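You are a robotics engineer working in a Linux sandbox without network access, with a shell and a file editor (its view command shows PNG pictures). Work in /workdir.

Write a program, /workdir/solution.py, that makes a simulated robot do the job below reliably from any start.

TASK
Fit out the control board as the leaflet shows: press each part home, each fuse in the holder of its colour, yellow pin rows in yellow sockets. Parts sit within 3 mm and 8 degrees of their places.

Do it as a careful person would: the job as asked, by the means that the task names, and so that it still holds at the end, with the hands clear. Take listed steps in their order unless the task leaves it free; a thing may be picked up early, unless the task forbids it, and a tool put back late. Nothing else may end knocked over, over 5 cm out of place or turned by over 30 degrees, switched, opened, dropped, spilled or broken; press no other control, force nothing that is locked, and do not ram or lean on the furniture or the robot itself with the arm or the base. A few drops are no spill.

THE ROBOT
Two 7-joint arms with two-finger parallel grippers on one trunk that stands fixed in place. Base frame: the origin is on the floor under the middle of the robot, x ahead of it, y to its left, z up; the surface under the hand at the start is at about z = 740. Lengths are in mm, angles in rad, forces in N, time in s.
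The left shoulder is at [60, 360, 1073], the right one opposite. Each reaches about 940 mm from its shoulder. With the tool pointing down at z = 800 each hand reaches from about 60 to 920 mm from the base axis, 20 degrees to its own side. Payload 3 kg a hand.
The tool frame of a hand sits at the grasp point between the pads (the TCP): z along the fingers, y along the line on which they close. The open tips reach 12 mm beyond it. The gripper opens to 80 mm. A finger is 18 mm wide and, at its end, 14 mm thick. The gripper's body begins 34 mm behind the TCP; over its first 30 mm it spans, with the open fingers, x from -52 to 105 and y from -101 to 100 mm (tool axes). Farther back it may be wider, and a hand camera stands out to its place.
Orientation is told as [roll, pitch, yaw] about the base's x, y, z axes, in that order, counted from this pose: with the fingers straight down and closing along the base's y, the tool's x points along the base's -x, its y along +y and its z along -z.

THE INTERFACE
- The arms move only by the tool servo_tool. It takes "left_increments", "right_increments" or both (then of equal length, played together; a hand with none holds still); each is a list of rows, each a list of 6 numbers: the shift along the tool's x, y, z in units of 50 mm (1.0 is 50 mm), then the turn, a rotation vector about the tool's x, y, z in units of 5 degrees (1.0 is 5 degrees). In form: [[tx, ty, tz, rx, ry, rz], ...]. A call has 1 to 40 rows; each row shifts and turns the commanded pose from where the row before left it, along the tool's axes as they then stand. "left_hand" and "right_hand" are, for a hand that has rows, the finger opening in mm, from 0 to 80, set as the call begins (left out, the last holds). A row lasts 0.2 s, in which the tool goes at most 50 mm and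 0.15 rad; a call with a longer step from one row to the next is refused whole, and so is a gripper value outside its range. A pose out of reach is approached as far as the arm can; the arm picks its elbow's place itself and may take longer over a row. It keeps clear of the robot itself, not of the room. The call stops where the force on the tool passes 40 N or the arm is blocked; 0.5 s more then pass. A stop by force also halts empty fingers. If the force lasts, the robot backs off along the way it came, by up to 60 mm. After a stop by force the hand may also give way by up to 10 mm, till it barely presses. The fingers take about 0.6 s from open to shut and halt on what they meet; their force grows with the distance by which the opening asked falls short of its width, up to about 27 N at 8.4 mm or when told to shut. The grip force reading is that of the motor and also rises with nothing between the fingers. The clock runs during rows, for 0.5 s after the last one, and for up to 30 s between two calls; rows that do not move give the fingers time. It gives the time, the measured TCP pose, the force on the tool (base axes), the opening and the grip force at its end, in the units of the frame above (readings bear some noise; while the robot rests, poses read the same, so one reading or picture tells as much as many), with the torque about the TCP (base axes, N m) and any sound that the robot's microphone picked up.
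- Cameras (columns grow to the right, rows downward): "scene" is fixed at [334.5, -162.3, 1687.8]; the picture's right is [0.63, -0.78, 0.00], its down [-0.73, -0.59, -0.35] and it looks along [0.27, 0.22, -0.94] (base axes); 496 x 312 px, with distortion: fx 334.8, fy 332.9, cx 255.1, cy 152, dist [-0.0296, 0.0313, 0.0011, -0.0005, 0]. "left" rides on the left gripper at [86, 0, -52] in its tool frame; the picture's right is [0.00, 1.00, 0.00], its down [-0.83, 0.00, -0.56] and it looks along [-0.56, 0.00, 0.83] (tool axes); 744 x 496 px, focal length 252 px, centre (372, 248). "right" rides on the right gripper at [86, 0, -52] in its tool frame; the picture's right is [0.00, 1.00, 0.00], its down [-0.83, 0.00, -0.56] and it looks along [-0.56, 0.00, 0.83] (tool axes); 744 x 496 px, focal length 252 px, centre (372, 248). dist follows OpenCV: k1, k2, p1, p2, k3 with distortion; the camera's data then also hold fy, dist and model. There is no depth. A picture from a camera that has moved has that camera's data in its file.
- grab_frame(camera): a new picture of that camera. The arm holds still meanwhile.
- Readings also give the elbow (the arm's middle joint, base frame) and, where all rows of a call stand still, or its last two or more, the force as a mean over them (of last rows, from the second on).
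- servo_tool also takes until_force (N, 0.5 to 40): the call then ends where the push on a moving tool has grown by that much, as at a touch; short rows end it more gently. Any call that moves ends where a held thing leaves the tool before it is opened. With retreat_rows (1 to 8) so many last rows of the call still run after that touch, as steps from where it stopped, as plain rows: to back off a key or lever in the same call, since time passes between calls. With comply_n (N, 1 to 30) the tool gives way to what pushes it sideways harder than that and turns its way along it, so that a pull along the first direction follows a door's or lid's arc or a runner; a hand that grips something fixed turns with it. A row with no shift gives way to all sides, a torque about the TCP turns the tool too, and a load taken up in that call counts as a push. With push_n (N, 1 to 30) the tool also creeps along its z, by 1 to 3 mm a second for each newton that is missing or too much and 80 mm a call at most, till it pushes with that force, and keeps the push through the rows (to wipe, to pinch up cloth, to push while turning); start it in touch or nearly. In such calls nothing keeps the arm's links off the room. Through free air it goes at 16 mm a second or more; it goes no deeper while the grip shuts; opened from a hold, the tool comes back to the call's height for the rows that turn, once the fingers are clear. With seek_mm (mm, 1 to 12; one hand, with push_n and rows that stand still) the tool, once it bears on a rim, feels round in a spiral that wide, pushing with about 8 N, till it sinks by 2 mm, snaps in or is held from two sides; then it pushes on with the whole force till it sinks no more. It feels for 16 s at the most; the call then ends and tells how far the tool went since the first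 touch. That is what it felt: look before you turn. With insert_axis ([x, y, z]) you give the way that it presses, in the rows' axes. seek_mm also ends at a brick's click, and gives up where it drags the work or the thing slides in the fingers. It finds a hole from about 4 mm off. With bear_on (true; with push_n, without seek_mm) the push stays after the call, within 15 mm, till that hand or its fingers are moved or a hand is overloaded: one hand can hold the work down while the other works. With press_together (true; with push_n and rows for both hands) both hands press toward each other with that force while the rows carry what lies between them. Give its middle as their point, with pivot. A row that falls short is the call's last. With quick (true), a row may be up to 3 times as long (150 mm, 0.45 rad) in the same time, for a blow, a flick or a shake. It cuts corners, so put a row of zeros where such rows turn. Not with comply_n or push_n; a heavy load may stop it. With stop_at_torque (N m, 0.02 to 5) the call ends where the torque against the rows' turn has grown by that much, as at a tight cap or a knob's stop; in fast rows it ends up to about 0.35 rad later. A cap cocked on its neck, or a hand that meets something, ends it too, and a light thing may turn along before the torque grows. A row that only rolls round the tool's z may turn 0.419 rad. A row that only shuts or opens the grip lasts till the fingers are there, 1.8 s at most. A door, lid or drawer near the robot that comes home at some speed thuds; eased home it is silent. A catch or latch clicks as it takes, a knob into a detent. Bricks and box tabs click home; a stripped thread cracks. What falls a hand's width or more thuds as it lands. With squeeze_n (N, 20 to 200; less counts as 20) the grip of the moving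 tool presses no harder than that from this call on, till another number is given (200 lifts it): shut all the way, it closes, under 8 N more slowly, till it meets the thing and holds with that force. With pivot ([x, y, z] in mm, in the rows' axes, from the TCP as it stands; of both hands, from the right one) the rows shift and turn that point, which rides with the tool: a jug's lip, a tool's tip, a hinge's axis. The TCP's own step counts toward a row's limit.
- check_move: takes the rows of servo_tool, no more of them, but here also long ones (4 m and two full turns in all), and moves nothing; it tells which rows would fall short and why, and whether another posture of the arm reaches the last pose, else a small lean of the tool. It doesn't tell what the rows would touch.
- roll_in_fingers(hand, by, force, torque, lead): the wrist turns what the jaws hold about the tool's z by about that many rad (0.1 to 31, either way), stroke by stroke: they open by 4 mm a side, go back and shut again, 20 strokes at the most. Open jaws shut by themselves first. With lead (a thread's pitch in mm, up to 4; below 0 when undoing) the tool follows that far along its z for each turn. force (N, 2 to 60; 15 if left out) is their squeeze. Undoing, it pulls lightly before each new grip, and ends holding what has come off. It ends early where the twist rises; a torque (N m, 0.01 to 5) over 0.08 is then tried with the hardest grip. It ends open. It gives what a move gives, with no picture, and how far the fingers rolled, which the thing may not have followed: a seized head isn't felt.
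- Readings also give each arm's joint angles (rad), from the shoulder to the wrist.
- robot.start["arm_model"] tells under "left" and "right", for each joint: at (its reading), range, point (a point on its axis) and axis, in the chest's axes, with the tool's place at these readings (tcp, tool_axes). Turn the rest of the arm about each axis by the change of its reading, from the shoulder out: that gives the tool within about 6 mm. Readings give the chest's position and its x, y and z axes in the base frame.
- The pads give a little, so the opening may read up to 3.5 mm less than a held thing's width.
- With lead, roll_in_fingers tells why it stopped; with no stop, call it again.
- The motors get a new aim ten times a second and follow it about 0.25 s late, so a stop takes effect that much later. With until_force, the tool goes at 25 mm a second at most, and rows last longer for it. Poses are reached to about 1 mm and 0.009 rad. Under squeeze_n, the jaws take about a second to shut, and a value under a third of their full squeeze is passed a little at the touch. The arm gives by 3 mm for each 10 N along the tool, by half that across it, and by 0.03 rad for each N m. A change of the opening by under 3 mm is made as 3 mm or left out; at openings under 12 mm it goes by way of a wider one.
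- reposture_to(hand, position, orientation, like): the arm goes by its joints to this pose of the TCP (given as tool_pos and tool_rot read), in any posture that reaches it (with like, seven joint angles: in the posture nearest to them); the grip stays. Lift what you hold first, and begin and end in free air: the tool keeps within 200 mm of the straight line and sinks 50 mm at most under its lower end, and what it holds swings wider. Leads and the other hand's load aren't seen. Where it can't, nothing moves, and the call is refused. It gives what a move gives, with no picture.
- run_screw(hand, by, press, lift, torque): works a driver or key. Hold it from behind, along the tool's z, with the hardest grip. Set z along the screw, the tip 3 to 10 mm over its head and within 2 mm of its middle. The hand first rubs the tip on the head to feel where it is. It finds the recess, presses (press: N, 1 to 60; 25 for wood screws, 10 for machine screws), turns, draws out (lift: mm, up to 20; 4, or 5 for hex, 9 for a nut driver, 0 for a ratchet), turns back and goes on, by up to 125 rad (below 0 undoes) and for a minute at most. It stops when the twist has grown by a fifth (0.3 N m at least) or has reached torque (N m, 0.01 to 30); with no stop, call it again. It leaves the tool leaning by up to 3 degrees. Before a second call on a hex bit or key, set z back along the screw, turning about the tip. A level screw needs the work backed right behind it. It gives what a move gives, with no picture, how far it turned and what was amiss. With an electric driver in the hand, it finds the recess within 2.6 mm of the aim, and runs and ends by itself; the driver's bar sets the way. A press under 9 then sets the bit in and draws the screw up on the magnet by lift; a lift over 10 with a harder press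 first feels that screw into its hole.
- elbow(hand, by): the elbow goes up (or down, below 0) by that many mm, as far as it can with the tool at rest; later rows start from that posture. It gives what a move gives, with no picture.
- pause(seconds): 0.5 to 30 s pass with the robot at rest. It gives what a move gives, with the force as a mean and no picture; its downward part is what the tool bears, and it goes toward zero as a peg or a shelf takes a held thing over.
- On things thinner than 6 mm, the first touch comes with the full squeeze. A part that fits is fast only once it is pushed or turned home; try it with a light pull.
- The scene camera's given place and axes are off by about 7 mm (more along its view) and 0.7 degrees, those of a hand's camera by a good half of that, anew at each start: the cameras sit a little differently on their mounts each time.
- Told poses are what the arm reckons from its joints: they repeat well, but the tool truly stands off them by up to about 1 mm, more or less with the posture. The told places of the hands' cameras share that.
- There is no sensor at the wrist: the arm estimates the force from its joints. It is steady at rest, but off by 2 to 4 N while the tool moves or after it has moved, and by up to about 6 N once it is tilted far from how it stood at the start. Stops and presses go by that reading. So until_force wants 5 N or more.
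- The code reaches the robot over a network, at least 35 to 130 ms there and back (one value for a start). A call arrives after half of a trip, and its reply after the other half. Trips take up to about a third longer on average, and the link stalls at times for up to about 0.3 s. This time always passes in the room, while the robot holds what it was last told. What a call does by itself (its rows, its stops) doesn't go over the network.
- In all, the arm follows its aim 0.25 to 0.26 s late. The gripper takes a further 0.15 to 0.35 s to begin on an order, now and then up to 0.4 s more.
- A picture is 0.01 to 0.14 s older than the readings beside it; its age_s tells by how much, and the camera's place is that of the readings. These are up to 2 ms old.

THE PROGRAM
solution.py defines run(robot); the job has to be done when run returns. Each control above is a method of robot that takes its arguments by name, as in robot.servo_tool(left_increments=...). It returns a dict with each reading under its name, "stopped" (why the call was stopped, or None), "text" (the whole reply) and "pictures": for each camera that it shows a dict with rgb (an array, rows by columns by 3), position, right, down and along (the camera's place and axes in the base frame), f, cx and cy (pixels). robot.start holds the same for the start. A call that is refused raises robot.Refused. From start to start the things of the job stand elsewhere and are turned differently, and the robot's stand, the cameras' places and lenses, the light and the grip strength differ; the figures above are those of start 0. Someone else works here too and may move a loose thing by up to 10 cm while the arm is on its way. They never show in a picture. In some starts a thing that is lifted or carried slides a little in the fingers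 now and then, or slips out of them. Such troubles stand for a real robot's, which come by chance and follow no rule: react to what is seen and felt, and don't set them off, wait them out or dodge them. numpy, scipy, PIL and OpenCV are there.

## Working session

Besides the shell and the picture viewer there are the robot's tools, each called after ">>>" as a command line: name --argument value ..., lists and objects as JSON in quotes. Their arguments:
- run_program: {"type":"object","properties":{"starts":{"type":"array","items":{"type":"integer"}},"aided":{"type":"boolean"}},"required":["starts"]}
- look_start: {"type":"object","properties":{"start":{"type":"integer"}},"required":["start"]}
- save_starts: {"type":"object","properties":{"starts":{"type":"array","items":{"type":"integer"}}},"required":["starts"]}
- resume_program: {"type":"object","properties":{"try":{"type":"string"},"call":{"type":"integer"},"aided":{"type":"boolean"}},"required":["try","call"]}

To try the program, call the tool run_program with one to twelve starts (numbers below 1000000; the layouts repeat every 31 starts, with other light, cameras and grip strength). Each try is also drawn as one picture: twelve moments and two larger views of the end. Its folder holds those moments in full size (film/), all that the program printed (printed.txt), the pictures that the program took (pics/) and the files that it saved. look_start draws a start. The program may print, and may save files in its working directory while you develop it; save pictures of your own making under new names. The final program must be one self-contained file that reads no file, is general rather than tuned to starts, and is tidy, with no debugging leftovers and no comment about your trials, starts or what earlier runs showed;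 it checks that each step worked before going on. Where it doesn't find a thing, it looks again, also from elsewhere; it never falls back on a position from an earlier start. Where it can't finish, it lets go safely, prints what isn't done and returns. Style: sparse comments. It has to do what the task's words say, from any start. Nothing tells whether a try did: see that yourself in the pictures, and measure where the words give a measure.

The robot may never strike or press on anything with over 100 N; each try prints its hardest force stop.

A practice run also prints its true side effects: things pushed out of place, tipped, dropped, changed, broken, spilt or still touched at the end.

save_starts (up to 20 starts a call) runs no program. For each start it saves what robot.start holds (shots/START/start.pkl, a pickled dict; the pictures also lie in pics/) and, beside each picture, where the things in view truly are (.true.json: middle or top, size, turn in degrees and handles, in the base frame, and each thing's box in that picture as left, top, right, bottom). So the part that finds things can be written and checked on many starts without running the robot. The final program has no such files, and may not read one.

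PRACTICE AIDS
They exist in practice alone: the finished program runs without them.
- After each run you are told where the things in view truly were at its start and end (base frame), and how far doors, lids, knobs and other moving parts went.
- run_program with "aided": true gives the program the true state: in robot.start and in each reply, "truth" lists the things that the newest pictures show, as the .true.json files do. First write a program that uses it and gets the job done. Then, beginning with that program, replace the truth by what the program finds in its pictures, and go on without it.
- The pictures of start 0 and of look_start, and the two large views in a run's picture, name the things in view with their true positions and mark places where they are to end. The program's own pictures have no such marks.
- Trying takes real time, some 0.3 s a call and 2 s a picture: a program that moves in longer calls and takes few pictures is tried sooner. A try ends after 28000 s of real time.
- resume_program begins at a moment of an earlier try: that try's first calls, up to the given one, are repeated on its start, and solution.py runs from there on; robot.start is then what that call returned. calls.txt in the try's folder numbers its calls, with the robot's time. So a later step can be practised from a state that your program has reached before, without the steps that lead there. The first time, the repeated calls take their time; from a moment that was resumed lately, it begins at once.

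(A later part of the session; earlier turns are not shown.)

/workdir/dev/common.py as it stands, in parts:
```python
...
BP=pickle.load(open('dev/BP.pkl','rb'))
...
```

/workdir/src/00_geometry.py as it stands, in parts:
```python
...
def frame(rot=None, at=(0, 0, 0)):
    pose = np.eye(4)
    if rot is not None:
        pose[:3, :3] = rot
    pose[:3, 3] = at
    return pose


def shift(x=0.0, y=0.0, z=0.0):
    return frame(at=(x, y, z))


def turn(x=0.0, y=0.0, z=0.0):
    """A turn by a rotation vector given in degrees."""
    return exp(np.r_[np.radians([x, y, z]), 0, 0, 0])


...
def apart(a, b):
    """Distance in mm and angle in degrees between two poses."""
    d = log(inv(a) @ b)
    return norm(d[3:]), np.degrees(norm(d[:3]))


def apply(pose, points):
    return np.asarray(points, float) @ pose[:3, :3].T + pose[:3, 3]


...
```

```bash
cd /workdir && cat dev/models0.py dev/common.py dev/base.py
```

```text
def rows_(d,half,y,n,P):
    out=[]
    for s,c in((-1,'yellow'),(1,'black')):
        out.append(block(s*half,y,P['hw'],n*2.54,0,P['hh'],c))
        out+=[block(s*half,y+(i-(n-1)/2)*2.54,P['pw'],P['pw'],-P['pl'],0,'gold') for i in range(n)]
    return out
def m_driver(P):
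    z=P['hh'];t=z+P['pt']
    o=rows_(0,P['half'],0,8,P)+[block(0,0,P['w'],P['d'],z,t,'white'),block(0,0,P['sw'],P['sd'],t+P['gap'],t+P['base'],'navy')]
    return o+[block(0,(i-2.5)*(P['sd']-P['fin'])/5,P['sw'],P['fin'],t+P['base'],P['top'],'navy') for i in range(6)]
def m_radio(P):
    z=P['hh'];t=z+P['pt']
    return rows_(0,P['half'],P['ry'],8,P)+[block(0,0,P['w'],P['d'],z,t,'purple'),block(0,P['sy'],P['sw'],P['sd'],t,P['top'],'steel'),block(-P['half'],P['ry'],P['mw'],P['md'],t,t+.1,'yellow'),block(0,P['ay'],P['aw'],P['ad'],t,t,'copper')]
def m_display(P):
    z=P['hh'];t=z+P['pt']
    return rows_(0,P['half'],P['ry'],4,P)+[block(0,0,P['w'],P['d'],z,t,'wine'),block(0,P['sy'],P['sw'],P['sd'],t,P['top'],'white'),block(-P['half'],P['ry'],P['mw'],P['md'],t,t+.1,'yellow'),block(0,P['ay'],P['aw'],P['ad'],P['top'],P['top'],'screen')]
def m_fuse(P,c='blue'):
    return [block(s*P['half'],0,P['bw'],.65,-P['pl'],0,'steel') for s in(-1,1)]+[block(0,0,P['w'],P['d'],0,P['lip'],c),block(0,0,P['lw'],P['ld'],P['lip'],P['top'],c)]
def m_relay(P):
    return [block(-P['x1'],0,P['bw'],P['bt'],-P['pl'],0,'gold'),block(P['x2'],0,P['bt'],P['bw'],-P['pl'],0,'gold'),block(0,0,P['w'],P['d'],0,P['top'],'grey')]
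def m_plug(P):
    return [wedge(P['y0'],P['y1'],P['f'],P['b'],-P['pl'],0,'green'),block(0,0,P['w'],P['d'],0,P['top'],'green')]+[disc(s*P['sx'],P['sy'],P['sr'],P['top'],P['top']+P['sh'],'steel') for s in(-1,1)]
H=dict(hw=2.54,hh=2.5,pw=.7,pl=6,pt=1.6)
PAR={'driver':dict(H,half=6.35,w=15.2,d=20.3,sw=9,sd=14,gap=.5,base=3,fin=1.,top=16),
 'radio':dict(H,half=8.7,ry=-2,w=21,d=26,sy=-3.5,sw=14,sd=16,top=7.6,mw=2.4,md=20,ay=9,aw=14,ad=5),
 'display':dict(H,half=16.3,ry=0,w=37,d=26,sy=0,sw=29,sd=22,top=8,mw=2.4,md=10,ay=0,aw=25,ad=18),
 'fuse':dict(half=4.65,bw=5.2,pl=6.8,w=19,d=4,lip=10.5,lw=19.1,ld=5.1,top=12.3),
 'relay':dict(x1=5.5,x2=5.5,bw=7,bt=.9,pl=10,w=23,d=15.5,top=23),
 'plug':dict(y0=-3.5,y1=3.5,f=13,b=8,pl=8,w=15,d=12,top=13.5,sx=3.6,sy=0,sr=2.2,sh=.5)}
MK={'driver':m_driver,'radio':m_radio,'display':m_display,'fuse':m_fuse,'relay':m_relay,'plug':m_plug}
def mk(k,P=None):
    b=k.split()[-1];P=P or PAR[b]
    return Shape(m_fuse(P,k.split()[0]) if b=='fuse' else MK[b](P))
# board, z=0 at PCB top
BP=dict(h=8.5,sw=4.4,sl=22.6,slw=2.0,sll=20.4,dx0=-60,dp=29,dy=32,dh=6.35,rx=60,ry=30,rh=8.7,sx=54,sy=-22,shf=16.3,sl4=12.4,sll4=10.2,
 f1=-21,f2=12,fy=-2,fw=19.8,fd=8.6,fh=8.5,fs=4.65,fsw=6.6,fsd=1.8,r1=-64.3,r2=-53,ryy=-2,rw=14.5,rd=9,rhh=9.5,rsw=8.4,rsd=2.2,
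 p0=-62,pp=29,py=-38,pf=20,pb=13.2,pd=11.2,ph=8.5,pif=14.5,pib=10,pid=7.4,cx=20,cy=-44,cw=12,ch=1.2,kx=76.5,ky=51.5,kr=2.7,kh=1.)
def m_board(P):
    def pair(x,y,half,l,ll): return [b for s,c in((-1,'yellow'),(1,'black')) for b in(block(x+s*half,y,P['sw'],l,0,P['h'],c),block(x+s*half,y,P['slw'],ll,P['h'],P['h'],c+' slot'))]
    F=[pair(P['dx0']+i*P['dp'],P['dy'],P['dh'],P['sl'],P['sll']) for i in range(4)]+[pair(P['rx'],P['ry'],P['rh'],P['sl'],P['sll'])]
    for x,c in((P['f1'],'red'),(P['f2'],'blue')):F.append([block(x,P['fy'],P['fw'],P['fd'],0,P['fh'],c)]+[block(x+s*P['fs'],P['fy'],P['fsw'],P['fsd'],P['fh'],P['fh'],c+' slot') for s in(-1,1)])
    h=P['rhh'];y=P['ryy'];a=P['r1']-P['rw']/2;b=P['r2']-P['rd']/2
    F.append([block((a+b)/2,y,b-a,P['rd'],0,h,'ivory'),block(P['r2'],y,P['rd'],P['rw'],0,h,'ivory'),block(P['r1'],y,P['rsw'],P['rsd'],h,h,'ivory slot'),block(P['r2'],y,P['rsd'],P['rsw'],h,h,'ivory slot')])
    F.append(pair(P['sx'],P['sy'],P['shf'],P['sl4'],P['sll4']))
    for i in range(3):
        F.append([(np.array(o)+[P['p0']+i*P['pp'],P['py']],a,b,c) for o,a,b,c in(wedge(-P['pd']/2,P['pd']/2,P['pf'],P['pb'],0,P['ph'],'mint'),wedge(-P['pid']/2,P['pid']/2,P['pif'],P['pib'],P['ph'],P['ph'],'mint slot'))])
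    F.append([block(P['cx'],P['cy'],P['cw'],P['cw'],0,P['ch'],'slate')])
    F+=[[disc(a*P['kx'],b*P['ky'],P['kr'],0,P['kh'],'white')] for a in(-1,1) for b in(-1,1)]
    return [Shape(f) for f in F]
import pickle,time,sys,glob
for f in('src/00_geometry.py','src/10_shapes.py','src/20_vision.py','dev/models0.py'):exec(open(f).read())
np.set_printoptions(precision=2,suppress=True,linewidth=170)
BP=pickle.load(open('dev/BP.pkl','rb'))
import os
if os.path.exists('dev/PAR.pkl'):
    for k,v in pickle.load(open('dev/PAR.pkl','rb')).items():PAR[k].update(v)
def camT(p): return frame(Rotation.from_matrix(np.stack([p['right'],p['down'],p['along']],1)).as_matrix(),p['position'])
def mkview(p,D=np.eye(4),blur=.8,gain=1):
    return View(p['rgb'].astype('f4')*np.float32(gain),camT(p)@D,p['f'],(p['cx'],p['cy']),blur)
def show(ps,pose,sc=3):
    out=[]
    for p in ps:
        if p.empty:continue
        p.compare(pose);im=p.image;m=p.miss.reshape(im.shape)
        out.append(cv2.resize(np.clip(np.vstack([im,im-m,128+2*m]),0,255).astype('u1')[...,::-1],None,fx=sc,fy=sc,interpolation=cv2.INTER_CUBIC))
    return hcat(out)
def hcat(out):
    h=max(o.shape[0] for o in out)
    return np.hstack([np.pad(o,((0,h-len(o)),(0,2),(0,0))) for o in out])
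def vcat(out):
    h=max(o.shape[1] for o in out)
    return np.vstack([np.pad(o,((0,2),(0,h-o.shape[1]),(0,0))) for o in out])
def bpatches(v,B,F,step=1,F0=None,which=None):
    F0=F0 or F
    return [Patch(v,f,apply(B,f0.verts),6*step,step,4 if step==1 else 2,strict=.05 if step==1 else .5,things=[(g,B) for g in F if g is not f and norm(g.centre-f.centre)<40]) for k,(f,f0) in enumerate(zip(F,F0)) if v.sees(apply(B,f0.centre)) and (which is None or k in which)]
def handeye(ps,B0,pr=True):
    F=m_board(BP);Z=[];D=np.eye(4)
    for p in ps:
        v=mkview(p);B=B0
        for s in(4,4,2,1):B,c,H=fit(bpatches(v,B,F,s),B)
        Z.append((v.pose,inv(v.pose)@B))
    def f(x):
        r=[log(inv(B0@exp(x[6:]))@C@exp(x[:6])@z)/np.r_[[.002]*3,[.35]*3] for C,z in Z]
        return np.r_[np.ravel(r),x[:6]/np.r_[[.006]*3,[4]*3]]
    x=least_squares(f,np.zeros(12),loss='soft_l1').x
    if pr:print('he',np.degrees(x[:3]),x[3:6],'board',(B0@exp(x[6:]))[:3,3],np.degrees(x[6:9]),'res',abs(f(x)[:-6].reshape(-1,6)).mean(0)*np.r_[[.115]*3,[.35]*3])
    return exp(x[:6]),B0@exp(x[6:])
def rests(sh):
    hull=ConvexHull(sh.verts);vol=(sh.high-sh.low).prod(1);com=((sh.high+sh.low)/2*vol[:,None]).sum(0)/vol.sum();out=[]
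    for e in hull.equations:
        n=e[:3];q=com-n*(n@com+e[3])
        if (hull.equations[:,:3]@q+hull.equations[:,3]).max()<.3 and all(n@m<.995 for m in out):out.append(n)
    return out
NAME={'stepper driver':'driver','radio module':'radio','display module':'display','red blade fuse':'red fuse','blue blade fuse':'blue fuse','heater relay':'relay','terminal plug':'plug'}
def recog(views,sh,xy,z,nyaw=12):
    c=np.r_[xy,z+7];r=sh.radius+3;box=c+np.array(list(product((-r,r),(-r,r),(-7,10))))
    def P(v,step,**k):return Patch(v,sh,box,2,step,**k)
    p0=[P(views[0],3,fine=2,plain=1,strict=1)];res=[]
    for n in rests(sh):
        for a in np.arange(nyaw)*360/nyaw:
            R=turn(z=a)@align(n,(0,0,-1));M=shift(*c)@R@shift(*-sh.centre);M[2,3]+=z-apply(M,sh.verts)[:,2].min()
            A=carry(frame(R[:3,:3].T));S=A.T@stiffness((1,1,20),(5,5,.3))@A
            M2,cost,_=fit(p0,M,(M,S),rounds=4);res.append((cost,M2))
    res.sort(key=lambda r:r[0])
    for ps,k in(([P(v,2,fine=2,plain=1,strict=1) for v in views],8),([P(v,1,plain=1,strict=.3) for v in views],3)):
        top=[]
        for cst,M in res:
            if all(apart(M,m)[1]>15 for m in top):top.append(M)
            if len(top)==k:break
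        res=sorted([fit(ps,M,(M,stiffness(8,4)),.3)[1::-1] for M in top],key=lambda r:r[0])
    return res,ps
import numpy as np, cv2, pickle, time
from scipy.spatial.transform import Rotation as Rot
np.set_printoptions(precision=2,suppress=True,linewidth=160)
R0=np.diag([-1.,1,-1])
def rv(v): return Rot.from_rotvec(np.asarray(v,float)).as_matrix()
def rx(d): return rv([np.radians(d),0,0])
def ry(d): return rv([0,np.radians(d),0])
def rz(d): return rv([0,0,np.radians(d)])
def T(R=np.eye(3),p=(0,0,0)):
    M=np.eye(4);M[:3,:3]=R;M[:3,3]=p;return M
def pose(r,h): return T(Rot.from_euler('xyz',r[h+'_tool_rot']).as_matrix()@R0,r[h+'_tool_pos'])
def rows(A,B,step=40.,turn=.13,n=None):
    w=Rot.from_matrix(A[:3,:3].T@B[:3,:3]).as_rotvec();d=B[:3,3]-A[:3,3]
    n=n or max(1,int(np.ceil(max(np.linalg.norm(d)/step,np.linalg.norm(w)/turn))))
    return [list((A[:3,:3]@rv(w*i/n)).T@d/n/50)+list(np.degrees(w/n)/5) for i in range(n)]
class X:
    def __init__(s,robot):
        s.r=robot;s.last=robot.start;s.log=[];s.C={h:pose(s.last,h) for h in('left','right')};s.v=False
    def P(s,h): return pose(s.last,h)
    def go(s,h,B,hand=None,step=40.,turn=.13,**k):
        rr=rows(s.C[h],B,step,turn)
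        for i in range(0,len(rr),40):
            a={h+'_increments':rr[i:i+40]}
            if hand is not None:a[h+'_hand']=hand
            s.last=s.r.servo_tool(**a,**k)
        s.C[h]=s.P(h) if s.last['stopped'] else B
        E=np.linalg.inv(B)@s.P(h)
        if s.v or s.last['stopped'] or np.linalg.norm(E[:3,3])>2.5:print(h,'go',B[:3,3],'err',s.P(h)[:3,3]-B[:3,3],np.degrees(Rot.from_matrix(E[:3,:3]).as_rotvec()),s.last['stopped'],'F',s.last[h+'_contact_force'],'w',s.last[h+'_gripper_width'],s.last[h+'_grasp_force'])
        return s.last
    def grip(s,h,w,**k):
        s.last=s.r.servo_tool(**{h+'_increments':[[0]*6],h+'_hand':w},**k)
        print(h,'grip',w,s.last[h+'_gripper_width'],s.last[h+'_grasp_force'],s.last[h+'_contact_force'],s.last['stopped'],'t',s.last['t'])
    def shot(s,c,tag='',aim=None):
        r=s.r.grab_frame(camera=c);p=dict(r['pictures'][c]);p['tag']=tag;p['cam']=c
        if aim is not None:p['aim']=aim
        p['read']={k:v for k,v in s.last.items() if k not in('pictures','truth','text')};p['truth']=r.get('truth')
        s.log.append(p);return p
    def save(s,n='log.pkl'): pickle.dump(s.log,open(n,'wb'))
CAMP=np.array([86.,0,-52]);CAMR=np.array([[0,1,0],[-.8273,0,-.5617],[-.5617,0,.8273]]).T
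def view(target,dist,yaw=0,tilt=0):
    R=rz(yaw)@ry(tilt)@R0
    return T(R,np.array(target)-R@CAMR[:,2]*dist-R@CAMP)
```

View /workdir/start0/pics/000_scene.png

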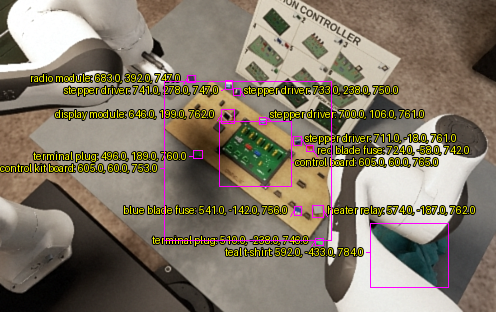

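View /workdir/start0/pics/000_right.png

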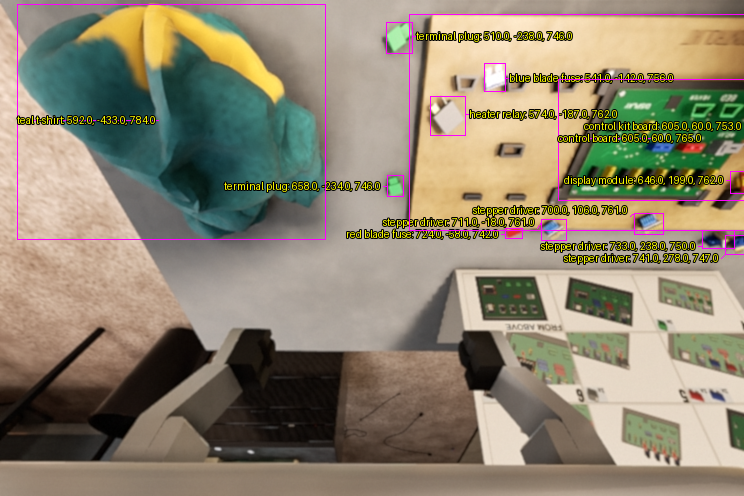

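View /workdir/start0/pics/000_left.png

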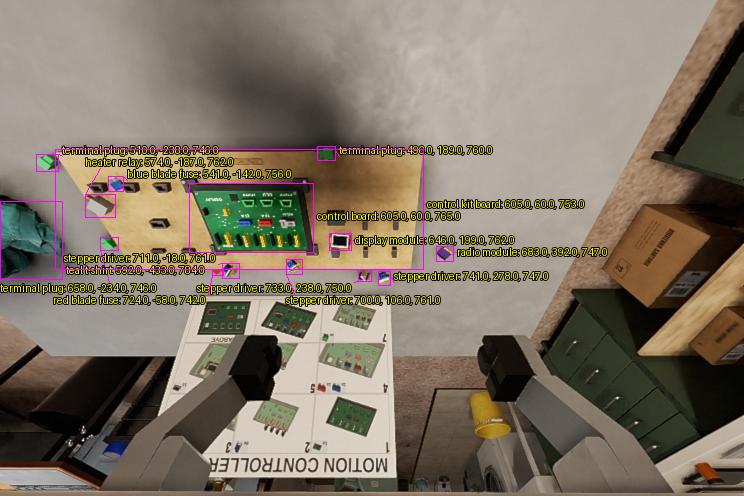

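```bash
cd /workdir && cat lst.py && python lst.py 0 11 && cat dev/t_parts.py dev/opt_board.py dev/e5.py && python -c "
import pickle;print({k:round(float(v),2) for k,v in pickle.load(open('dev/BP.pkl','rb')).items()})"
```

```text
import json,sys
for s in sys.argv[1:]:
    seen={}
    for c in ['scene','left','right']:
        for t in json.load(open(f'shots/{s}/pics/000_{c}.true.json'))['things']:
            seen[(t['name'],tuple(t['centre']))]=t
    print('--',s)
    for k in sorted(seen):
        t=seen[k]; print('  ',t['name'],t['centre'],t.get('size'),t.get('yaw'),t.get('tilt'),t.get('foot_top_z'),{a:b for a,b in t.items() if a not in('name','centre','size','yaw','tilt','foot_top_z','box','corners','own_corners')} or '')
-- 0
   blue blade fuse [541.0, -142.0, 756.0] [19.0, 5.0, 19.0] 109.0 87 [753.0, 759.0] 
   control board [605.0, 60.0, 765.0] [176.0, 126.0, 23.0] -90.0 0 [754.0, 777.0] 
   control kit board [605.0, 60.0, 753.0] [540.0, 220.0, 26.0] -90.0 0 [740.0, 766.0] 
   display module [646.0, 199.0, 762.0] [37.0, 26.0, 14.0] 84.0 42 [748.0, 776.0] 
   heater relay [574.0, -187.0, 762.0] [23.0, 15.0, 33.0] 134.0 90 [754.0, 769.0] 
   radio module [683.0, 392.0, 747.0] [21.0, 26.0, 14.0] -38.0 180 [740.0, 754.0] 
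   red blade fuse [724.0, -58.0, 742.0] [19.0, 5.0, 19.0] 121.0 84 [739.0, 746.0] 
   stepper driver [700.0, 106.0, 761.0] [15.0, 20.0, 22.0] -142.0 105 [751.0, 771.0] 
   stepper driver [711.0, -18.0, 761.0] [15.0, 20.0, 22.0] -130.0 105 [751.0, 771.0] 
   stepper driver [733.0, 238.0, 750.0] [15.0, 20.0, 22.0] 35.0 105 [737.0, 762.0] 
   stepper driver [741.0, 278.0, 747.0] [15.0, 20.0, 22.0] 27.0 105 [737.0, 757.0] 
   teal t-shirt [592.0, -433.0, 784.0] None None None None {'top_z': 884.0, 'lies_open': 0.12, 'neck': [625.0, -323.0, 745.0]}
   terminal plug [496.0, 189.0, 760.0] [15.0, 12.0, 22.0] -176.0 90 [754.0, 766.0] 
   terminal plug [510.0, -238.0, 746.0] [15.0, 12.0, 22.0] 33.0 90 [740.0, 752.0] 
   terminal plug [658.0, -234.0, 746.0] [15.0, 12.0, 22.0] 108.0 90 [740.0, 752.0] 
-- 11
   blue blade fuse [607.0, -306.0, 756.0] [19.0, 5.0, 19.0] 92.0 87 [753.0, 759.0] 
   control board [605.0, -40.0, 765.0] [176.0, 126.0, 23.0] -90.0 0 [754.0, 777.0] 
   control kit board [605.0, -40.0, 753.0] [540.0, 220.0, 26.0] -90.0 0 [740.0, 766.0] 
   controller leaflet [873.0, 10.0, 873.0] [420.0, 193.0, 265.0] -90.0 0 [740.0, 1005.0] 
   display module [623.0, 186.0, 762.0] [37.0, 26.0, 14.0] 46.0 42 [748.0, 776.0] 
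   heater relay [481.0, -150.0, 756.0] [23.0, 15.0, 33.0] -81.0 180 [740.0, 773.0] 
   radio module [642.0, 119.0, 761.0] [21.0, 26.0, 14.0] 88.0 0 [754.0, 768.0] 
   red blade fuse [595.0, -169.0, 756.0] [19.0, 5.0, 19.0] 153.0 87 [753.0, 759.0] 
   stepper driver [697.0, 216.0, 761.0] [15.0, 20.0, 22.0] 57.0 105 [751.0, 771.0] 
   stepper driver [747.0, 78.0, 747.0] [15.0, 20.0, 22.0] -52.0 105 [737.0, 757.0] 
   stepper driver [761.0, 13.0, 747.0] [15.0, 20.0, 22.0] -43.0 105 [737.0, 757.0] 
   stepper driver [765.0, 135.0, 747.0] [15.0, 20.0, 22.0] 14.0 105 [737.0, 757.0] 
   teal t-shirt [592.0, -533.0, 784.0] None None None None {'top_z': 884.0, 'lies_open': 0.12, 'neck': [625.0, -423.0, 745.0]}
   terminal plug [486.0, -333.0, 746.0] [15.0, 12.0, 22.0] 93.0 90 [740.0, 752.0] 
   terminal plug [521.0, 164.0, 760.0] [15.0, 12.0, 22.0] -88.0 90 [754.0, 766.0] 
   terminal plug [713.0, -261.0, 760.0] [15.0, 12.0, 22.0] 149.0 90 [754.0, 766.0] 
exec(open('dev/common.py').read())
from multiprocessing import Pool
jobs=[]
for run in sys.argv[1:]:
    L=pickle.load(open(run+'/log.pkl','rb'))
    for h in HANDS:
        ps=[p for p in L if p['cam']==h and p['tag']=='board']
        t=[t for t in ps[0]['truth'] if t['name']=='control board'][0];print(t['centre'],t['yaw'])
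        D,B=handeye(ps,shift(*t['centre'][:2],765.5)@turn(z=t['yaw']))
        G={}
        for p in L:
            if p['cam']==h and p['tag'] in NAME:G.setdefault((p['tag'],tuple(p['aim'])),[]).append(p)
        for (nm,aim),ps in G.items():
            ts=[t for t in ps[1]['truth'] if t['name']==nm]
            if not ts:continue
            t=min(ts,key=lambda t:norm(np.array(t['centre'])-aim));vs=[mkview(p,D) for p in ps]
            vs=[v for v in [vs[1],vs[0]]+vs[2:] if v.sees(t['centre'],40)]
            if vs:jobs.append((NAME[nm],vs,t))
def one(j):
    k,vs,t=jobs[j];sh=mk(k);t0=time.time();z=754 if t['centre'][2]>753 and t['foot_top_z'][0]>745 else 740
    res,ps=recog(vs,sh,np.array(t['centre'][:2])+[2,-2],z);M=res[0][1]
    print(j,k,len(vs),[round(r[0]) for r in res],'d',apply(M,sh.centre)-t['centre'],'tilt',round(np.degrees(np.arccos(M[2,2]))),t['tilt'],'yaw',round(np.degrees(np.arctan2(M[1,0],M[0,0]))),t['yaw'],'low',round(apply(M,sh.verts)[:,2].min()-z,1),round(time.time()-t0,1))
    return M,show(ps[:1],M,1.4)
with Pool(2) as pool:r=pool.map(one,range(len(jobs)),1)
pickle.dump([(k,[(v.image.astype('u1'),v.pose,v.focal,v.centre) for v in vs],t,M) for (k,vs,t),(M,_) in zip(jobs,r)],open('dev/samples.pkl','wb'))
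im=[a[1] for a in r];cv2.imwrite('v/a.png',vcat([hcat(im[i:i+9]) for i in range(0,len(im),9)]))
exec(open('dev/t_board.py').read().split("if __name__")[0])
from multiprocessing import Pool
data=[]
for run,c,sel in(('runs/004_start1',(605,-90),[1,3,7,8,9,10,11,12,13]),('runs/009_start10',(655,60),[1,2,3,4,18,19,20,21]),('runs/009_start11',(605,-40),[1,2,4,5])):
    L=pickle.load(open(run+'/log.pkl','rb'))
    for i in sel:data.append([mkview(L[i]),shift(*c,765.5)@turn(z=-90)])
def patches(v,B,F,step=1,F0=None,which=None):
    F0=F0 or F
    return [Patch(v,f,apply(B,f0.verts),5*step,step,4 if step==1 else 2,things=[(g,B) for g in F if g is not f and norm(g.centre-f.centre)<40]) for k,(f,f0) in enumerate(zip(F,F0)) if v.sees(apply(B,f0.centre)) and (which is None or k in which)]
def refit(P,steps):
    F=m_board(P)
    for d in data:
        for s in steps:d[1]=fit(patches(d[0],d[1],F,s),d[1])[0]
        cs={}
        for b in(.4,.6,.8,1.,1.2,1.5):
            d[0].blur=b;cs[b]=sum(p.compare(d[1],False)[0] for p in patches(d[0],d[1],F) if not p.empty)
        d[0].blur=min(cs,key=cs.get)
P=pickle.load(open('dev/BP.pkl','rb'));refit(P,(4,4,2,1));print([d[0].blur for d in data])
def one(k):
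    F0=m_board(P);c=[];w=[i for i,(a,b) in enumerate(zip(F0,m_board(dict(P,**{k:P[k]+1})))) if not np.allclose(a.verts,b.verts)]
    for e in(-.3,0,.3):
        F=m_board(dict(P,**{k:P[k]+e}));c.append(sum(p.compare(B,False)[0] for v,B in data for p in patches(v,B,F,1,F0,w) if not p.empty))
    cur=c[0]+c[2]-2*c[1]
    return np.clip((c[0]-c[2])/2/cur*.3,-.5,.5) if cur>0 else .4*np.sign(c[0]-c[2])
keys=[k for k in P if k not in('dx0','dp','dy')]
for it in range(7):
    with Pool(2) as pool:r=pool.map(one,keys)
    for k,e in zip(keys,r):P[k]+=.7*e
    refit(P,(1,))
    if it>5:print({k:round(float(v),2) for k,v in P.items()})
pickle.dump(P,open('dev/BP.pkl','wb'))
v,B=data[4];cv2.imwrite('v/a.png',show(patches(v,B,m_board(P))[:13],B,2))
def run(robot):
    x=X(robot);tr=robot.start['truth']
    c=np.array([t for t in tr if t['name']=='control board'][0]['centre'])
    for h,sg in (('left',1),('right',-1)):
        home=x.P(h)
        x.go(h,T(R0,c+[-30,0,160]))
        for d,t,yw,o in ((200,20,0,(0,0,0)),(150,15,0,(-10,0,0)),(150,0,0,(-10,0,0)),(150,15,55,(-20,0,0)),(150,15,-55,(-20,0,0))):
            x.go(h,view(c+o,d,yw,t));x.shot(h,'board',c+o)
        if h=='left' and c[0]<610:
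          for o in [(a,b,0) for a in (35,0,-35) for b in (50,15,-20,-55)]:
            x.go(h,view(c+o+[0,0,10],62,0,20));x.shot(h,'close',c+o)
        x.go(h,T(R0,c+[-60,0,140]))
        for t in tr:
            p=np.array(t['centre'])
            if t.get('size',[99])[0]<40 and (p[1]-c[1])*sg>0 and p[0]<c[0]+95 and np.hypot(p[0]-60,p[1]-360*sg)<740:
                x.go(h,T(R0,[p[0]-30,p[1],880]))
                for yw,tl,d in ((-70,15,72),(0,22,62),(70,15,72),(30,-15,140)):
                    V=view(p,d,yw,tl);V[2,3]=max(V[2,3],800)
                    x.go(h,V);x.shot(h,t['name'],p)
                x.go(h,T(R0,[p[0]-30,p[1],880]))
        x.go(h,home)
    x.save()
{'h': 7.59, 'sw': 3.74, 'sl': 21.07, 'slw': 1.73, 'sll': 19.35, 'dx0': -60.0, 'dp': 29.0, 'dy': 32.0, 'dh': 6.43, 'rx': 59.96, 'ry': 30.04, 'rh': 8.83, 'sx': 54.02, 'sy': -21.82, 'shf': 16.56, 'sl4': 11.22, 'sll4': 9.32, 'f1': -21.25, 'f2': 11.99, 'fy': -2.43, 'fw': 18.77, 'fd': 8.4, 'fh': 8.71, 'fs': 4.67, 'fsw': 6.85, 'fsd': 2.2, 'r1': -63.43, 'r2': -52.4, 'ryy': -2.39, 'rw': 14.32, 'rd': 8.95, 'rhh': 9.67, 'rsw': 7.64, 'rsd': 2.1, 'p0': -62.22, 'pp': 29.01, 'py': -37.74, 'pf': 20.03, 'pb': 13.25, 'pd': 11.0, 'ph': 8.22, 'pif': 14.57, 'pib': 10.03, 'pid': 7.05, 'cx': 19.82, 'cy': -43.97, 'cw': 11.81, 'ch': 0.67, 'kx': 76.1, 'ky': 50.87, 'kr': 2.48, 'kh': 1.03}
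```

```bash
cd /workdir && cat mont.py crop.py && python - <<'E'
import pickle
for r in('005_start1','007_start1'):
    L=pickle.load(open(f'runs/{r}/log.pkl','rb'))
    print(r,[(i,p['cam'][0],p['tag'],round(p['read'][p['cam']+'_gripper_width']) if p['cam']!='scene' else 0) for i,p in enumerate(L)])
s=pickle.load(open('shots/0/start.pkl','rb'))
print(s.keys());print(s['arm_model']['left'])
E
```

```text
import sys,pickle,cv2,numpy as np
run=sys.argv[1];idx=[int(a) for a in sys.argv[2].split(',')];cols=int(sys.argv[3]) if len(sys.argv)>3 else 2;sc=float(sys.argv[4]) if len(sys.argv)>4 else 1
L=pickle.load(open(run+'/log.pkl','rb'))
ims=[]
for i in idx:
    im=np.ascontiguousarray(L[i]['rgb'][::-1,::-1,::-1]);im=cv2.resize(im,(int(744*sc),int(496*sc)),interpolation=cv2.INTER_CUBIC)
    cv2.putText(im,f"{i} {L[i]['tag']}",(5,20),0,.6,(0,0,255),2);ims.append(im)
while len(ims)%cols:ims.append(ims[0]*0)
cv2.imwrite('v/a.png',np.vstack([np.hstack(ims[i:i+cols]) for i in range(0,len(ims),cols)]))
import sys,pickle,cv2,numpy as np
run=sys.argv[1];a,b=map(int,sys.argv[2].split('-'));cols=int(sys.argv[3]);half=int(sys.argv[4]);sc=float(sys.argv[5])
L=pickle.load(open(run+'/log.pkl','rb'))
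ims=[]
for i in range(a,min(b+1,len(L))):
    p=L[i]
    if 'aim' in p: c=np.array(p['aim'])
    else:
        ts=[t for t in p['truth'] if t['name']==p['tag']]
        if not ts: continue
        c=min((np.array(t['centre']) for t in ts),key=lambda c:np.linalg.norm(c-p['position']-p['along']*115))
    d=c-p['position'];z=d@p['along'];u=p['f']*(d@p['right'])/z+p['cx'];v=p['f']*(d@p['down'])/z+p['cy']
    im=cv2.getRectSubPix(p['rgb'],(2*half,2*half),(float(u),float(v)))[::-1,::-1,::-1]
    im=cv2.resize(np.ascontiguousarray(im),None,fx=sc,fy=sc,interpolation=cv2.INTER_CUBIC)
    cv2.putText(im,f"{i}",(5,20),0,.6,(0,0,255),2);ims.append(im)
while len(ims)%cols:ims.append(ims[0]*0)
cv2.imwrite('v/b.png',np.vstack([np.hstack(ims[i:i+cols]) for i in range(0,len(ims),cols)]))
005_start1 [(0, 'l', 'g0', 80), (1, 's', 's', 0), (2, 'l', 'g45', 80), (3, 'l', 'g90', 80), (4, 'l', 'g-45', 80), (5, 'l', 'g-90', 80), (6, 'l', 'gc', 80), (7, 'r', 'own', 0), (8, 'l', 'gc0', 80), (9, 'l', 'stepper driver', 80), (10, 'l', 'stepper driver', 80), (11, 'l', 'stepper driver', 80), (12, 'l', 'stepper driver', 80), (13, 'l', 'stepper driver', 80), (14, 'l', 'stepper driver', 80), (15, 'l', 'stepper driver', 80), (16, 'l', 'stepper driver', 80), (17, 'l', 'stepper driver', 80), (18, 'l', 'radio module', 80), (19, 'l', 'radio module', 80), (20, 'l', 'radio module', 80), (21, 'l', 'display module', 80), (22, 'l', 'display module', 80), (23, 'l', 'display module', 80), (24, 'l', 'heater relay', 80), (25, 'l', 'heater relay', 80), (26, 'l', 'heater relay', 80)]
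007_start1 [(0, 'r', 'h', 24), (1, 'l', 'h', 22), (2, 'r', 'h', 24), (3, 'l', 'h', 22), (4, 'r', 'h', 24), (5, 'l', 'h', 22)]
dict_keys(['stopped', 'text', 't', 'left_tool_pos', 'left_tool_rot', 'left_contact_force', 'left_torque', 'left_gripper_width', 'left_grasp_force', 'left_joint angles', 'left_elbow', 'right_tool_pos', 'right_tool_rot', 'right_contact_force', 'right_torque', 'right_gripper_width', 'right_grasp_force', 'right_joint angles', 'right_elbow', 'chest position', 'chest axes', 'pictures', 'arm_model'])
{'at': [0.10036, -0.32079, 0.11833, 2.37243, 0.0459, 1.08821, 0.19234], 'range': [[-2.86234, 2.86234], [-1.72788, 1.72788], [-2.86234, 2.86234], [0.10472, 3.03687], [-2.86234, 2.86234], [-0.57596, 3.12414], [-3.64774, 2.07694]], 'point': [[60.0, 360.0, 0.0], [60.0, 360.0, 0.0], [-39.1, 370.0, 299.9], [37.3, 352.5, 325.7], [407.9, 276.4, 220.5], [407.9, 276.4, 220.5], [494.3, 259.3, 113.5]], 'axis': [[0.0, 0.0, -1.0], [0.1002, 0.995, 0.0], [0.3137, -0.0316, -0.949], [0.211, 0.9768, 0.0372], [-0.8693, 0.1701, 0.464], [0.1902, 0.9817, -0.0034], [0.0006, 0.0034, 1.0]], 'slides': [False, False, False, False, False, False, False], 'tcp': [494.2, 259.0, 13.5], 'tool_axes': [[-1.0, -0.0009, 0.0006], [-0.0009, 1.0, -0.0034], [-0.0006, -0.0034, -1.0]]}
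```

```bash
cd /workdir && cat > src/40_arms.py <<'E'


# ---------------------------------------------------------------- arms

class Chain:
    """The joints of one arm; every method works on many postures at once."""

    def __init__(self, model, chest):
        self.rest = np.array(model["at"])
        self.low, self.high = np.array(model["range"]).T
        self.points = apply(chest, model["point"])
        self.axes = np.array(model["axis"]) @ chest[:3, :3].T
        self.axes /= norm(self.axes, axis=1)[:, None]
        self.tool = chest @ frame(Rotation.from_matrix(np.transpose(model["tool_axes"])).as_matrix(), model["tcp"])
        self.cross = np.cross(np.eye(3), self.axes[:, None])

    def forward(self, q):
        """Tool poses, and a point on each joint's axis with that axis."""
        angle = (np.atleast_2d(q) - self.rest)[..., None, None]
        moves = np.zeros(angle.shape[:2] + (4, 4))
        moves[..., :3, :3] = np.eye(3) + np.sin(angle) * self.cross + (1 - np.cos(angle)) * (self.cross @ self.cross)
        moves[..., :3, 3] = self.points - (moves[..., :3, :3] @ self.points[..., None])[..., 0]
        moves[..., 3, 3] = 1
        for k in range(1, 7):
            moves[:, k] = moves[:, k - 1] @ moves[:, k]
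        rot = moves[..., :3, :3]
        points = (rot @ self.points[..., None])[..., 0] + moves[..., :3, 3]
        return moves[:, 6] @ self.tool, points, (rot @ self.axes[..., None])[..., 0]

    def solve(self, targets, seeds, rounds=30):
        """Postures near the seeds that reach the targets, and whether each does."""
        q, middle, half = np.array(seeds, float), (self.high + self.low) / 2, (self.high - self.low) / 2
        for k in range(rounds + 1):
            tool, points, axes = self.forward(q)
            spin = Rotation.from_matrix(targets[..., :3, :3] @ tool[:, :3, :3].transpose(0, 2, 1)).as_rotvec()
            miss = np.c_[spin, (targets[..., :3, 3] - tool[:, :3, 3]) / 250]
            if k == rounds:
                return q, norm(miss, axis=1) < 0.003
            slopes = np.concatenate([axes, np.cross(axes, tool[:, None, :3, 3] - points) / 250], 2)
            ease = (0.1 * (seeds - q) - 0.25 * ((q - middle) / half) ** 7) * (k < rounds - 6)
            miss -= np.einsum("nji,nj->ni", slopes, ease)
            square = slopes.transpose(0, 2, 1) @ slopes + 0.002 * np.eye(6)
            step = ease + (slopes @ np.linalg.solve(square, miss[..., None]))[..., 0]
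            step /= np.maximum(abs(step).max(1, keepdims=True) / 0.5, 1)
            q = np.clip(q + step, self.low + 0.08, self.high - 0.08)
E
cat > dev/x1.py <<'E'
import pickle,time
def run(robot):
    np.set_printoptions(precision=2,suppress=True,linewidth=170)
    st=robot.start;chest=frame(np.transpose(st['chest axes']),st['chest position'])
    P=lambda r,h:frame(Rotation.from_euler('xyz',r[h+'_tool_rot']).as_matrix(),r[h+'_tool_pos'])@DOWN
    h='left';ch=Chain(st['arm_model'][h],chest);r=st
    def rep(T,seed=None):
        nonlocal r
        q0=np.array(r[h+'_joint angles']);q,ok=ch.solve(T[None],np.array([q0 if seed is None else seed]))
        t=r['t'];t1=time.time()
        try:r=robot.reposture_to(hand=h,position=list(T[:3,3]),orientation=list(Rotation.from_matrix((T@DOWN)[:3,:3]).as_euler('xyz')),like=list(q[0]))
        except robot.Refused as e:print('refused',e);return
        qq=np.array(r[h+'_joint angles'])
        print(ok,'dt',round(r['t']-t,1),round(time.time()-t1,1),'q',q[0],'dq',qq-q[0],'err',P(r,h)[:3,3]-T[:3,3],round(apart(T,P(r,h))[1],2),'fk',ch.forward(qq)[0][0,:3,3]-P(r,h)[:3,3],r['stopped'],r[h+'_contact_force'])
    A=shift(450,250,900)@DOWN
    rep(A);print(r['text'])
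    rep(shift(z=-10)@A);rep(shift(z=-100)@A);rep(shift(z=-130)@A);rep(A)
    rep(A@turn(z=150),[0,0,0,2,0,1,2]);rep(A@turn(z=150),[0,0,0,2,0,1,-3]);rep(A@turn(z=-150),[0,0,0,2,0,1,2]);rep(A@turn(z=90),[0,0,0,2,0,1,-1.5])
    rep(A,[1,0,-1,2,0,1,0]);rep(A,[-1,.5,1,2,0,1,0])
    B=shift(450,50,900)@turn(x=-90)@DOWN
    rep(B,[-.5,.5,1,2,-1,1,0]);rep(B@turn(z=90));rep(B@turn(z=-90));rep(A,[0,0,0,2,0,1,0])
    C=A.copy()
    def rows(T,n):
        nonlocal r,C
        w=log(inv(C)@T);rr=[list((exp(np.r_[w[:3]*i/n,0,0,0])[:3,:3].T@w[3:])/n/50)+list(np.degrees(w[:3]/n)/5) for i in range(n)]
        r=robot.servo_tool(left_increments=rr);C=T
    rng=np.random.default_rng(0)
    for k in range(4):
        G=shift(*(np.array([560,120,850])+rng.uniform(-30,30,3)))@DOWN@turn(z=rng.uniform(-90,90));rep(G);C=P(r,h);off=np.zeros(6);o=[]
        for dz in(10,16,20,23,25,26,27,28):
            T=shift(z=-dz)@G;rows(T@exp(off),2);e=log(inv(P(r,h))@T);off+=e*.8;o.append(np.r_[np.degrees(e[:3]),e[3:]])
        print(np.array(o).T)
E
cat > build.sh <<'E'
#!/bin/sh
# build.sh [dev files...]: solution.py = src/*.py + the given files
cat src/*.py "$@" > solution.py
E
chmod +x build.sh && ./build.sh dev/x1.py
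```

```text
(no output)
```

>>> run_program --starts '[0]' --aided true

```text
start 0: the program ran to its end; ended at 92 s after 51 calls; force stops 0; side effects: none; picture: runs/010_start0/film.png
truly, at the start (base frame, mm): stepper driver middle [733.0, 238.0, 750.0], turned 35.0 degrees; stepper driver middle [711.0, -18.0, 761.0], turned -130.0 degrees; stepper driver middle [741.0, 278.0, 747.0], turned 27.0 degrees; stepper driver middle [700.0, 106.0, 761.0], turned -142.0 degrees; radio module middle [683.0, 392.0, 747.0], turned -38.0 degrees; display module middle [646.0, 199.0, 762.0], turned 84.0 degrees; red blade fuse middle [724.0, -58.0, 742.0], turned 121.0 degrees; blue blade fuse middle [541.0, -142.0, 756.0], turned 109.0 degrees; heater relay middle [574.0, -187.0, 762.0], turned 134.0 degrees; terminal plug middle [658.0, -234.0, 746.0], turned 108.0 degrees; terminal plug middle [496.0, 189.0, 760.0], turned -176.0 degrees; terminal plug middle [510.0, -238.0, 746.0], turned 33.0 degrees; teal t-shirt middle [592.0, -433.0, 784.0], its own corners (two of the hem, then the upper outer ends) [[601.0, -527.0, 743.0], [573.0, -423.0, 742.0], [721.0, -514.0, 752.0], [533.0, -502.0, 741.0]], the middle of its top edge [625.0, -323.0, 745.0], 12% lying open; control board middle [605.0, 60.0, 765.0], turned -90.0 degrees; control kit board middle [605.0, 60.0, 753.0], turned -90.0 degrees
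truly, at the end (base frame, mm): stepper driver middle [733.0, 238.0, 750.0], turned 35.0 degrees; stepper driver middle [711.0, -18.0, 761.0], turned -130.0 degrees; stepper driver middle [741.0, 278.0, 747.0], turned 27.0 degrees; stepper driver middle [700.0, 106.0, 761.0], turned -142.0 degrees; radio module middle [683.0, 392.0, 747.0], turned -38.0 degrees; display module middle [646.0, 199.0, 762.0], turned 84.0 degrees; red blade fuse middle [724.0, -58.0, 742.0], turned 121.0 degrees; blue blade fuse middle [541.0, -142.0, 756.0], turned 109.0 degrees; heater relay middle [574.0, -187.0, 762.0], turned 134.0 degrees; terminal plug middle [658.0, -234.0, 746.0], turned 108.0 degrees; terminal plug middle [496.0, 189.0, 760.0], turned -176.0 degrees; terminal plug middle [510.0, -238.0, 746.0], turned 33.0 degrees; control board middle [605.0, 60.0, 765.0], turned -90.0 degrees; control kit board middle [605.0, 60.0, 753.0], turned -90.0 degrees; teal t-shirt middle [592.0, -433.0, 784.0], its own corners (two of the hem, then the upper outer ends) [[601.0, -527.0, 743.0], [573.0, -423.0, 742.0], [721.0, -514.0, 752.0], [533.0, -502.0, 741.0]], the middle of its top edge [625.0, -323.0, 745.0], 12% lying open; controller leaflet middle [891.0, 83.0, 873.0], turned -90.0 degrees
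4  1.65  1.15  2.59 -0.16  0.17 -1.87] dq [ 0.02  0.08  0.03 -0.    0.15 -0.   -0.12] err [-0.2 -0.3  0. ] 0.13 fk [-0.17 -0.57  0.22] None [-2.4, 1.2, -4.7]
[False] dt 3.8 3.0 q [-1.5   1.65  0.95  2.57 -1.27  0.27 -3.57] dq [ 0.88 -1.03 -0.07 -0.11  2.88  0.81  3.78] err [ 0.  -0.6  0.4] 0.05 fk [ 0.37  0.35 -0.05] None [-3.8, 1.7, -2.4]
[ True] dt 3.0 2.2 q [ 0.13 -0.1   0.15  2.71  0.03  0.53  0.25] dq [-0.02  0.    0.02 -0.   -0.    0.    0.  ] err [ 0.1 -0.1  0.2] 0.26 fk [ 0.35 -0.08 -0.03] None [-0.9, -0.7, -2.1]
[ True] dt 2.9 2.2 q [ 0.81  0.49 -0.33  2.14  0.29  0.55  1.78] dq [-0.01 -0.    0.01 -0.   -0.01  0.    0.01] err [-0.02 -0.19  0.44] 0.17 fk [-0.   -0.49  0.24] None [-1.2, -1.3, -1.1]
[[ 0.17 -0.29 -0.29  0.    0.4  -0.4   0.    0.29]
 [-0.   -0.11 -0.11  0.29  0.   -0.11  0.29 -0.11]
 [ 0.01  0.06 -0.05  0.01 -0.05  0.01  0.01 -0.05]
 [ 0.83 -0.28 -0.4  -0.2  -0.08  0.22  0.01  0.12]
 [ 0.24  0.1  -0.2  -0.31  0.09  0.08 -0.02  0.18]
 [-0.36 -0.16  0.14  0.04 -0.46  0.74 -0.36 -0.56]]
[ True] dt 3.6 2.6 q [ 0.35  0.37  0.04  2.18 -0.03  0.59 -0.31] dq [-0.04  0.    0.04 -0.   -0.02  0.01  0.01] err [0.3  0.43 0.  ] 0.32 fk [ 0.82 -0.68  0.95] None [-0.9, -2.6, -2.1]
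[[ 0.4  -0.11 -0.    0.11 -0.    0.06  0.06 -0.  ]
 [-0.    0.23  0.23 -0.29  0.29 -0.29 -0.17  0.23]
 [ 0.11 -0.   -0.   -0.   -0.    0.11 -0.   -0.  ]
 [ 0.29 -0.65  0.54 -0.37  0.49  0.19  0.26 -0.2 ]
 [ 0.63 -0.14  0.15 -0.12 -0.21  0.06 -0.01 -0.54]
 [-0.19 -0.3   0.1   0.9  -0.2  -0.5   0.7  -1.  ]]
[ True] dt 3.6 2.4 q [ 0.9   0.36 -0.49  2.23  0.29  0.61  1.76] dq [-0.05 -0.01  0.05  0.   -0.03 -0.01  0.02] err [-0.12 -0.4  -0.45] 0.13 fk [0.65 0.28 0.4 ] None [-0.6, -1.7, -1.5]
[[ 0.    0.    0.29  0.    0.    0.    0.    0.  ]
 [-0.11 -0.11  0.29  0.    0.    0.    0.    0.  ]
 [-0.07 -0.24  0.39 -0.13 -0.13  0.39 -0.18 -0.13]
 [ 0.2   0.6  -0.4   0.09 -0.01  0.1  -0.01  0.1 ]
 [ 0.38  0.07  0.08 -0.22 -0.12 -0.12 -0.22  0.28]
 [ 0.45 -0.05 -0.05 -0.15  0.25 -0.15  0.75 -0.35]]
[ True] dt 1.4 1.1 q [ 0.86  0.45 -0.39  2.08  0.27  0.66  1.31] dq [-0.01  0.    0.02 -0.   -0.02  0.    0.01] err [-0.04 -0.52 -0.18] 0.42 fk [-0.07 -0.41 -0.17] None [-1.4, 0.7, -2.2]
[[-0.4   0.12  0.11 -0.29  0.17  0.11 -0.   -0.  ]
 [-0.11  0.11  0.11 -0.   -0.29 -0.29  0.17  0.17]
 [ 0.    0.52  0.   -0.05 -0.06 -0.06 -0.11 -0.11]
 [ 0.3   0.58 -0.79 -0.15  0.66  0.43 -0.56 -0.45]
 [-0.24 -0.17  0.08  0.16  0.14  0.15 -0.3  -0.13]
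 [ 0.52 -0.08  0.22 -0.18 -0.68  0.52 -0.58  0.62]]
```

```bash
cd /workdir && head -c 4200 runs/010_start0/printed.txt
```

```text
[ True] dt 1.6 1.1 q [ 0.12 -0.1   0.16  2.71  0.03  0.53  0.25] dq [-0.  0.  0. -0.  0.  0. -0.] err [0.9 0.  0. ] 0.16 fk [0.03 0.17 0.22] None [-1.8, 0.2, -2.1]
t: 1.6
left_tool_pos: [450.9, 250.0, 900.0]
left_tool_rot: [-0.002, 0.0, 0.002]
left_contact_force: [-1.8, 0.2, -2.1]
left_torque: [-0.06, -0.21, -0.1]
left_gripper_width: 79.9
left_grasp_force: 0.1
left_joint angles: [0.117, -0.099, 0.162, 2.705, 0.035, 0.534, 0.251]
left_elbow: [107.9, 340.9, 1396.1]
right_tool_pos: [634.9, -264.4, 1003.8]
right_tool_rot: [0.0, 0.0, 0.0]
right_contact_force: [0.2, -0.4, -0.6]
right_torque: [-0.06, -0.05, -0.01]
right_gripper_width: 79.9
right_grasp_force: 0.1
right_joint angles: [0.103, 0.173, 0.063, 2.026, -0.014, 0.942, 0.175]
right_elbow: [194.1, -340.9, 1370.1]
chest position: [0.1, 0.1, 1073.1]
chest axes: [[1.0, 0.0, 0.0], [0.0, 1.0, 0.0], [0.0, 0.0, 1.0]]
[ True] dt 0.9 0.6 q [ 0.12 -0.07  0.16  2.71  0.02  0.5   0.26] dq [-0.  0.  0. -0.  0. -0. -0.] err [ 0.2  0.1 -0.2] 0.26 fk [ 0.35 -0.25  0.3 ] None [-2.2, 0.4, -1.3]
[ True] dt 1.3 0.9 q [ 0.17  0.23  0.08  2.69 -0.08  0.23  0.34] dq [-0.04  0.    0.03 -0.   -0.03  0.    0.03] err [ 0.1 -0.5 -0.4] 0.16 fk [ 0.15 -0.01 -0.06] None [-1.1, -0.6, -0.7]
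[ True] dt 1.0 0.7 q [ 0.17  0.33  0.07  2.67 -0.16  0.15  0.39] dq [-0. -0.  0. -0. -0.  0.  0.] err [-0.1  0.3  0. ] 0.11 fk [ 0.07 -0.61  0.08] None [-0.8, 0.4, 1.2]
[ True] dt 1.6 1.0 q [ 0.2  -0.1   0.08  2.71  0.02  0.53  0.26] dq [-0.08 -0.    0.08  0.    0.01 -0.   -0.  ] err [-0.1  0.2  0.1] 0.17 fk [-0.29 -0.19 -0.3 ] None [-0.2, -1.3, -1.7]
[False] dt 4.0 3.0 q [-1.14 -0.92  1.52  2.61  1.17  1.04  2.  ] dq [-0.28  2.2   0.13 -0.02 -2.53  0.32 -3.46] err [-0.1 -0.3 -0.1] 0.26 fk [-0.02 -0.57  0.13] None [0.6, -0.9, -1.4]
[ True] dt 3.6 2.5 q [ 0.1  -0.1   0.18  2.71  0.03  0.53 -2.37] dq [ 0.02  0.   -0.02  0.   -0.   -0.    0.  ] err [ 0.  -0.5 -0.2] 0.11 fk [-0.49  0.28 -0.72] None [-0.4, 0.7, -2.1]
[False] dt 6.8 4.9 q [-1.09 -0.59  1.48  2.64  0.9   0.79  2.  ] dq [-0.06 -0.43  0.03 -0.04  0.32  0.34  0.08] err [0.4 0.1 0.5] 0.33 fk [-0.07  0.43 -0.07] None [-0.4, -2.5, 0.9]
[ True] dt 5.4 4.2 q [ 0.13 -0.1   0.15  2.71  0.03  0.53 -1.32] dq [-0.07 -0.    0.07 -0.    0.01  0.01 -0.01] err [-0.1  0.3  0. ] 0.26 fk [0.29 0.14 0.18] None [1.0, 0.2, 0.3]
[ True] dt 3.2 2.3 q [ 1.05 -0.14 -0.81  2.7  -0.2   0.54  0.42] dq [-0.07  0.01  0.07 -0.    0.02  0.   -0.02] err [-0.1  0.   0.3] 0.0 fk [ 0.26 -0.09  0.35] None [-1.9, -0.1, -1.2]
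[ True] dt 3.6 2.6 q [-0.71 -0.18  1.04  2.7   0.3   0.56  0.06] dq [ 0.05  0.01 -0.05  0.   -0.03 -0.    0.02] err [0.  0.3 0.4] 0.26 fk [-0.02 -0.24  0.14] None [-2.0, -1.0, -1.6]
[False] dt 3.9 3.1 q [-1.23  1.65  1.16  2.6  -0.12  0.17 -0.33] dq [ 0.02  0.07  0.02 -0.    0.14  0.   -0.11] err [ 0.2  0.3 -0.4] 0.23 fk [ 0.35 -0.01  0.6 ] None [-2.5, -0.9, -5.1]
[False] dt 3.0 2.1 q [-1.24  1.65  1.15  2.59 -0.16  0.17 -1.87] dq [ 0.02  0.08  0.03 -0.    0.15 -0.   -0.12] err [-0.2 -0.3  0. ] 0.13 fk [-0.17 -0.57  0.22] None [-2.4, 1.2, -4.7]
[False] dt 3.8 3.0 q [-1.5   1.65  0.95  2.57 -1.27  0.27 -3.57] dq [ 0.88 -1.03 -0.07 -0.11  2.88  0.81  3.78] err [ 0.  -0.6  0.4] 0.05 fk [ 0.37  0.35 -0.05] None [-3.8, 1.7, -2.4]
[ True] dt 3.0 2.2 q [ 0.13 -0.1   0.15  2.71  0.03  0.53  0.25] dq [-0.02  0.    0.02 -0.   -0.    0.    0.  ] err [ 0.1 -0.1  0.2] 0.26 fk [ 0.35 -0.08 -0.03] None [-0.9, -0.7, -2.1]
[ True] dt 2.9 2.2 q [ 0.81  0.49 -0.33  2.14  0.29  0.55  1.78] dq [-0.01 -0.    0.01 -0.   -0.01  0.    0.01] err [-0.02 -0.19  0.44] 0.17 fk [-0.   -0.49  0.24] None [-1.2, -1.3, -1.1]
[[ 0.17 -0.29 -0.29  0.    0.4  -0.4   0.    0.29]
 [-0.   -0.11 -0.11  0.29  0.   -0.11  0.29 -0.11]
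 [ 0.01  0.06 -0.05  0.01 -0.05  0.01  0.01 -0.05]
 [ 0.83 -0.28 -0.4  -0.2  -0.08  0.22  0.01  0.12]
 [ 0.24  0.1  -0.2  -0.31  0.09  0.08 -0.02  0.18]
 [-0.36 -0.16  0.14  0.04 -0.46  0.74 -0.36 -0.56]]
[ True] dt 3.6 2.6 q [ 0.35  0.37  0.04  2.18 -0.03  0.59 -0.31] dq [-0.04  0.    0.04 -
```

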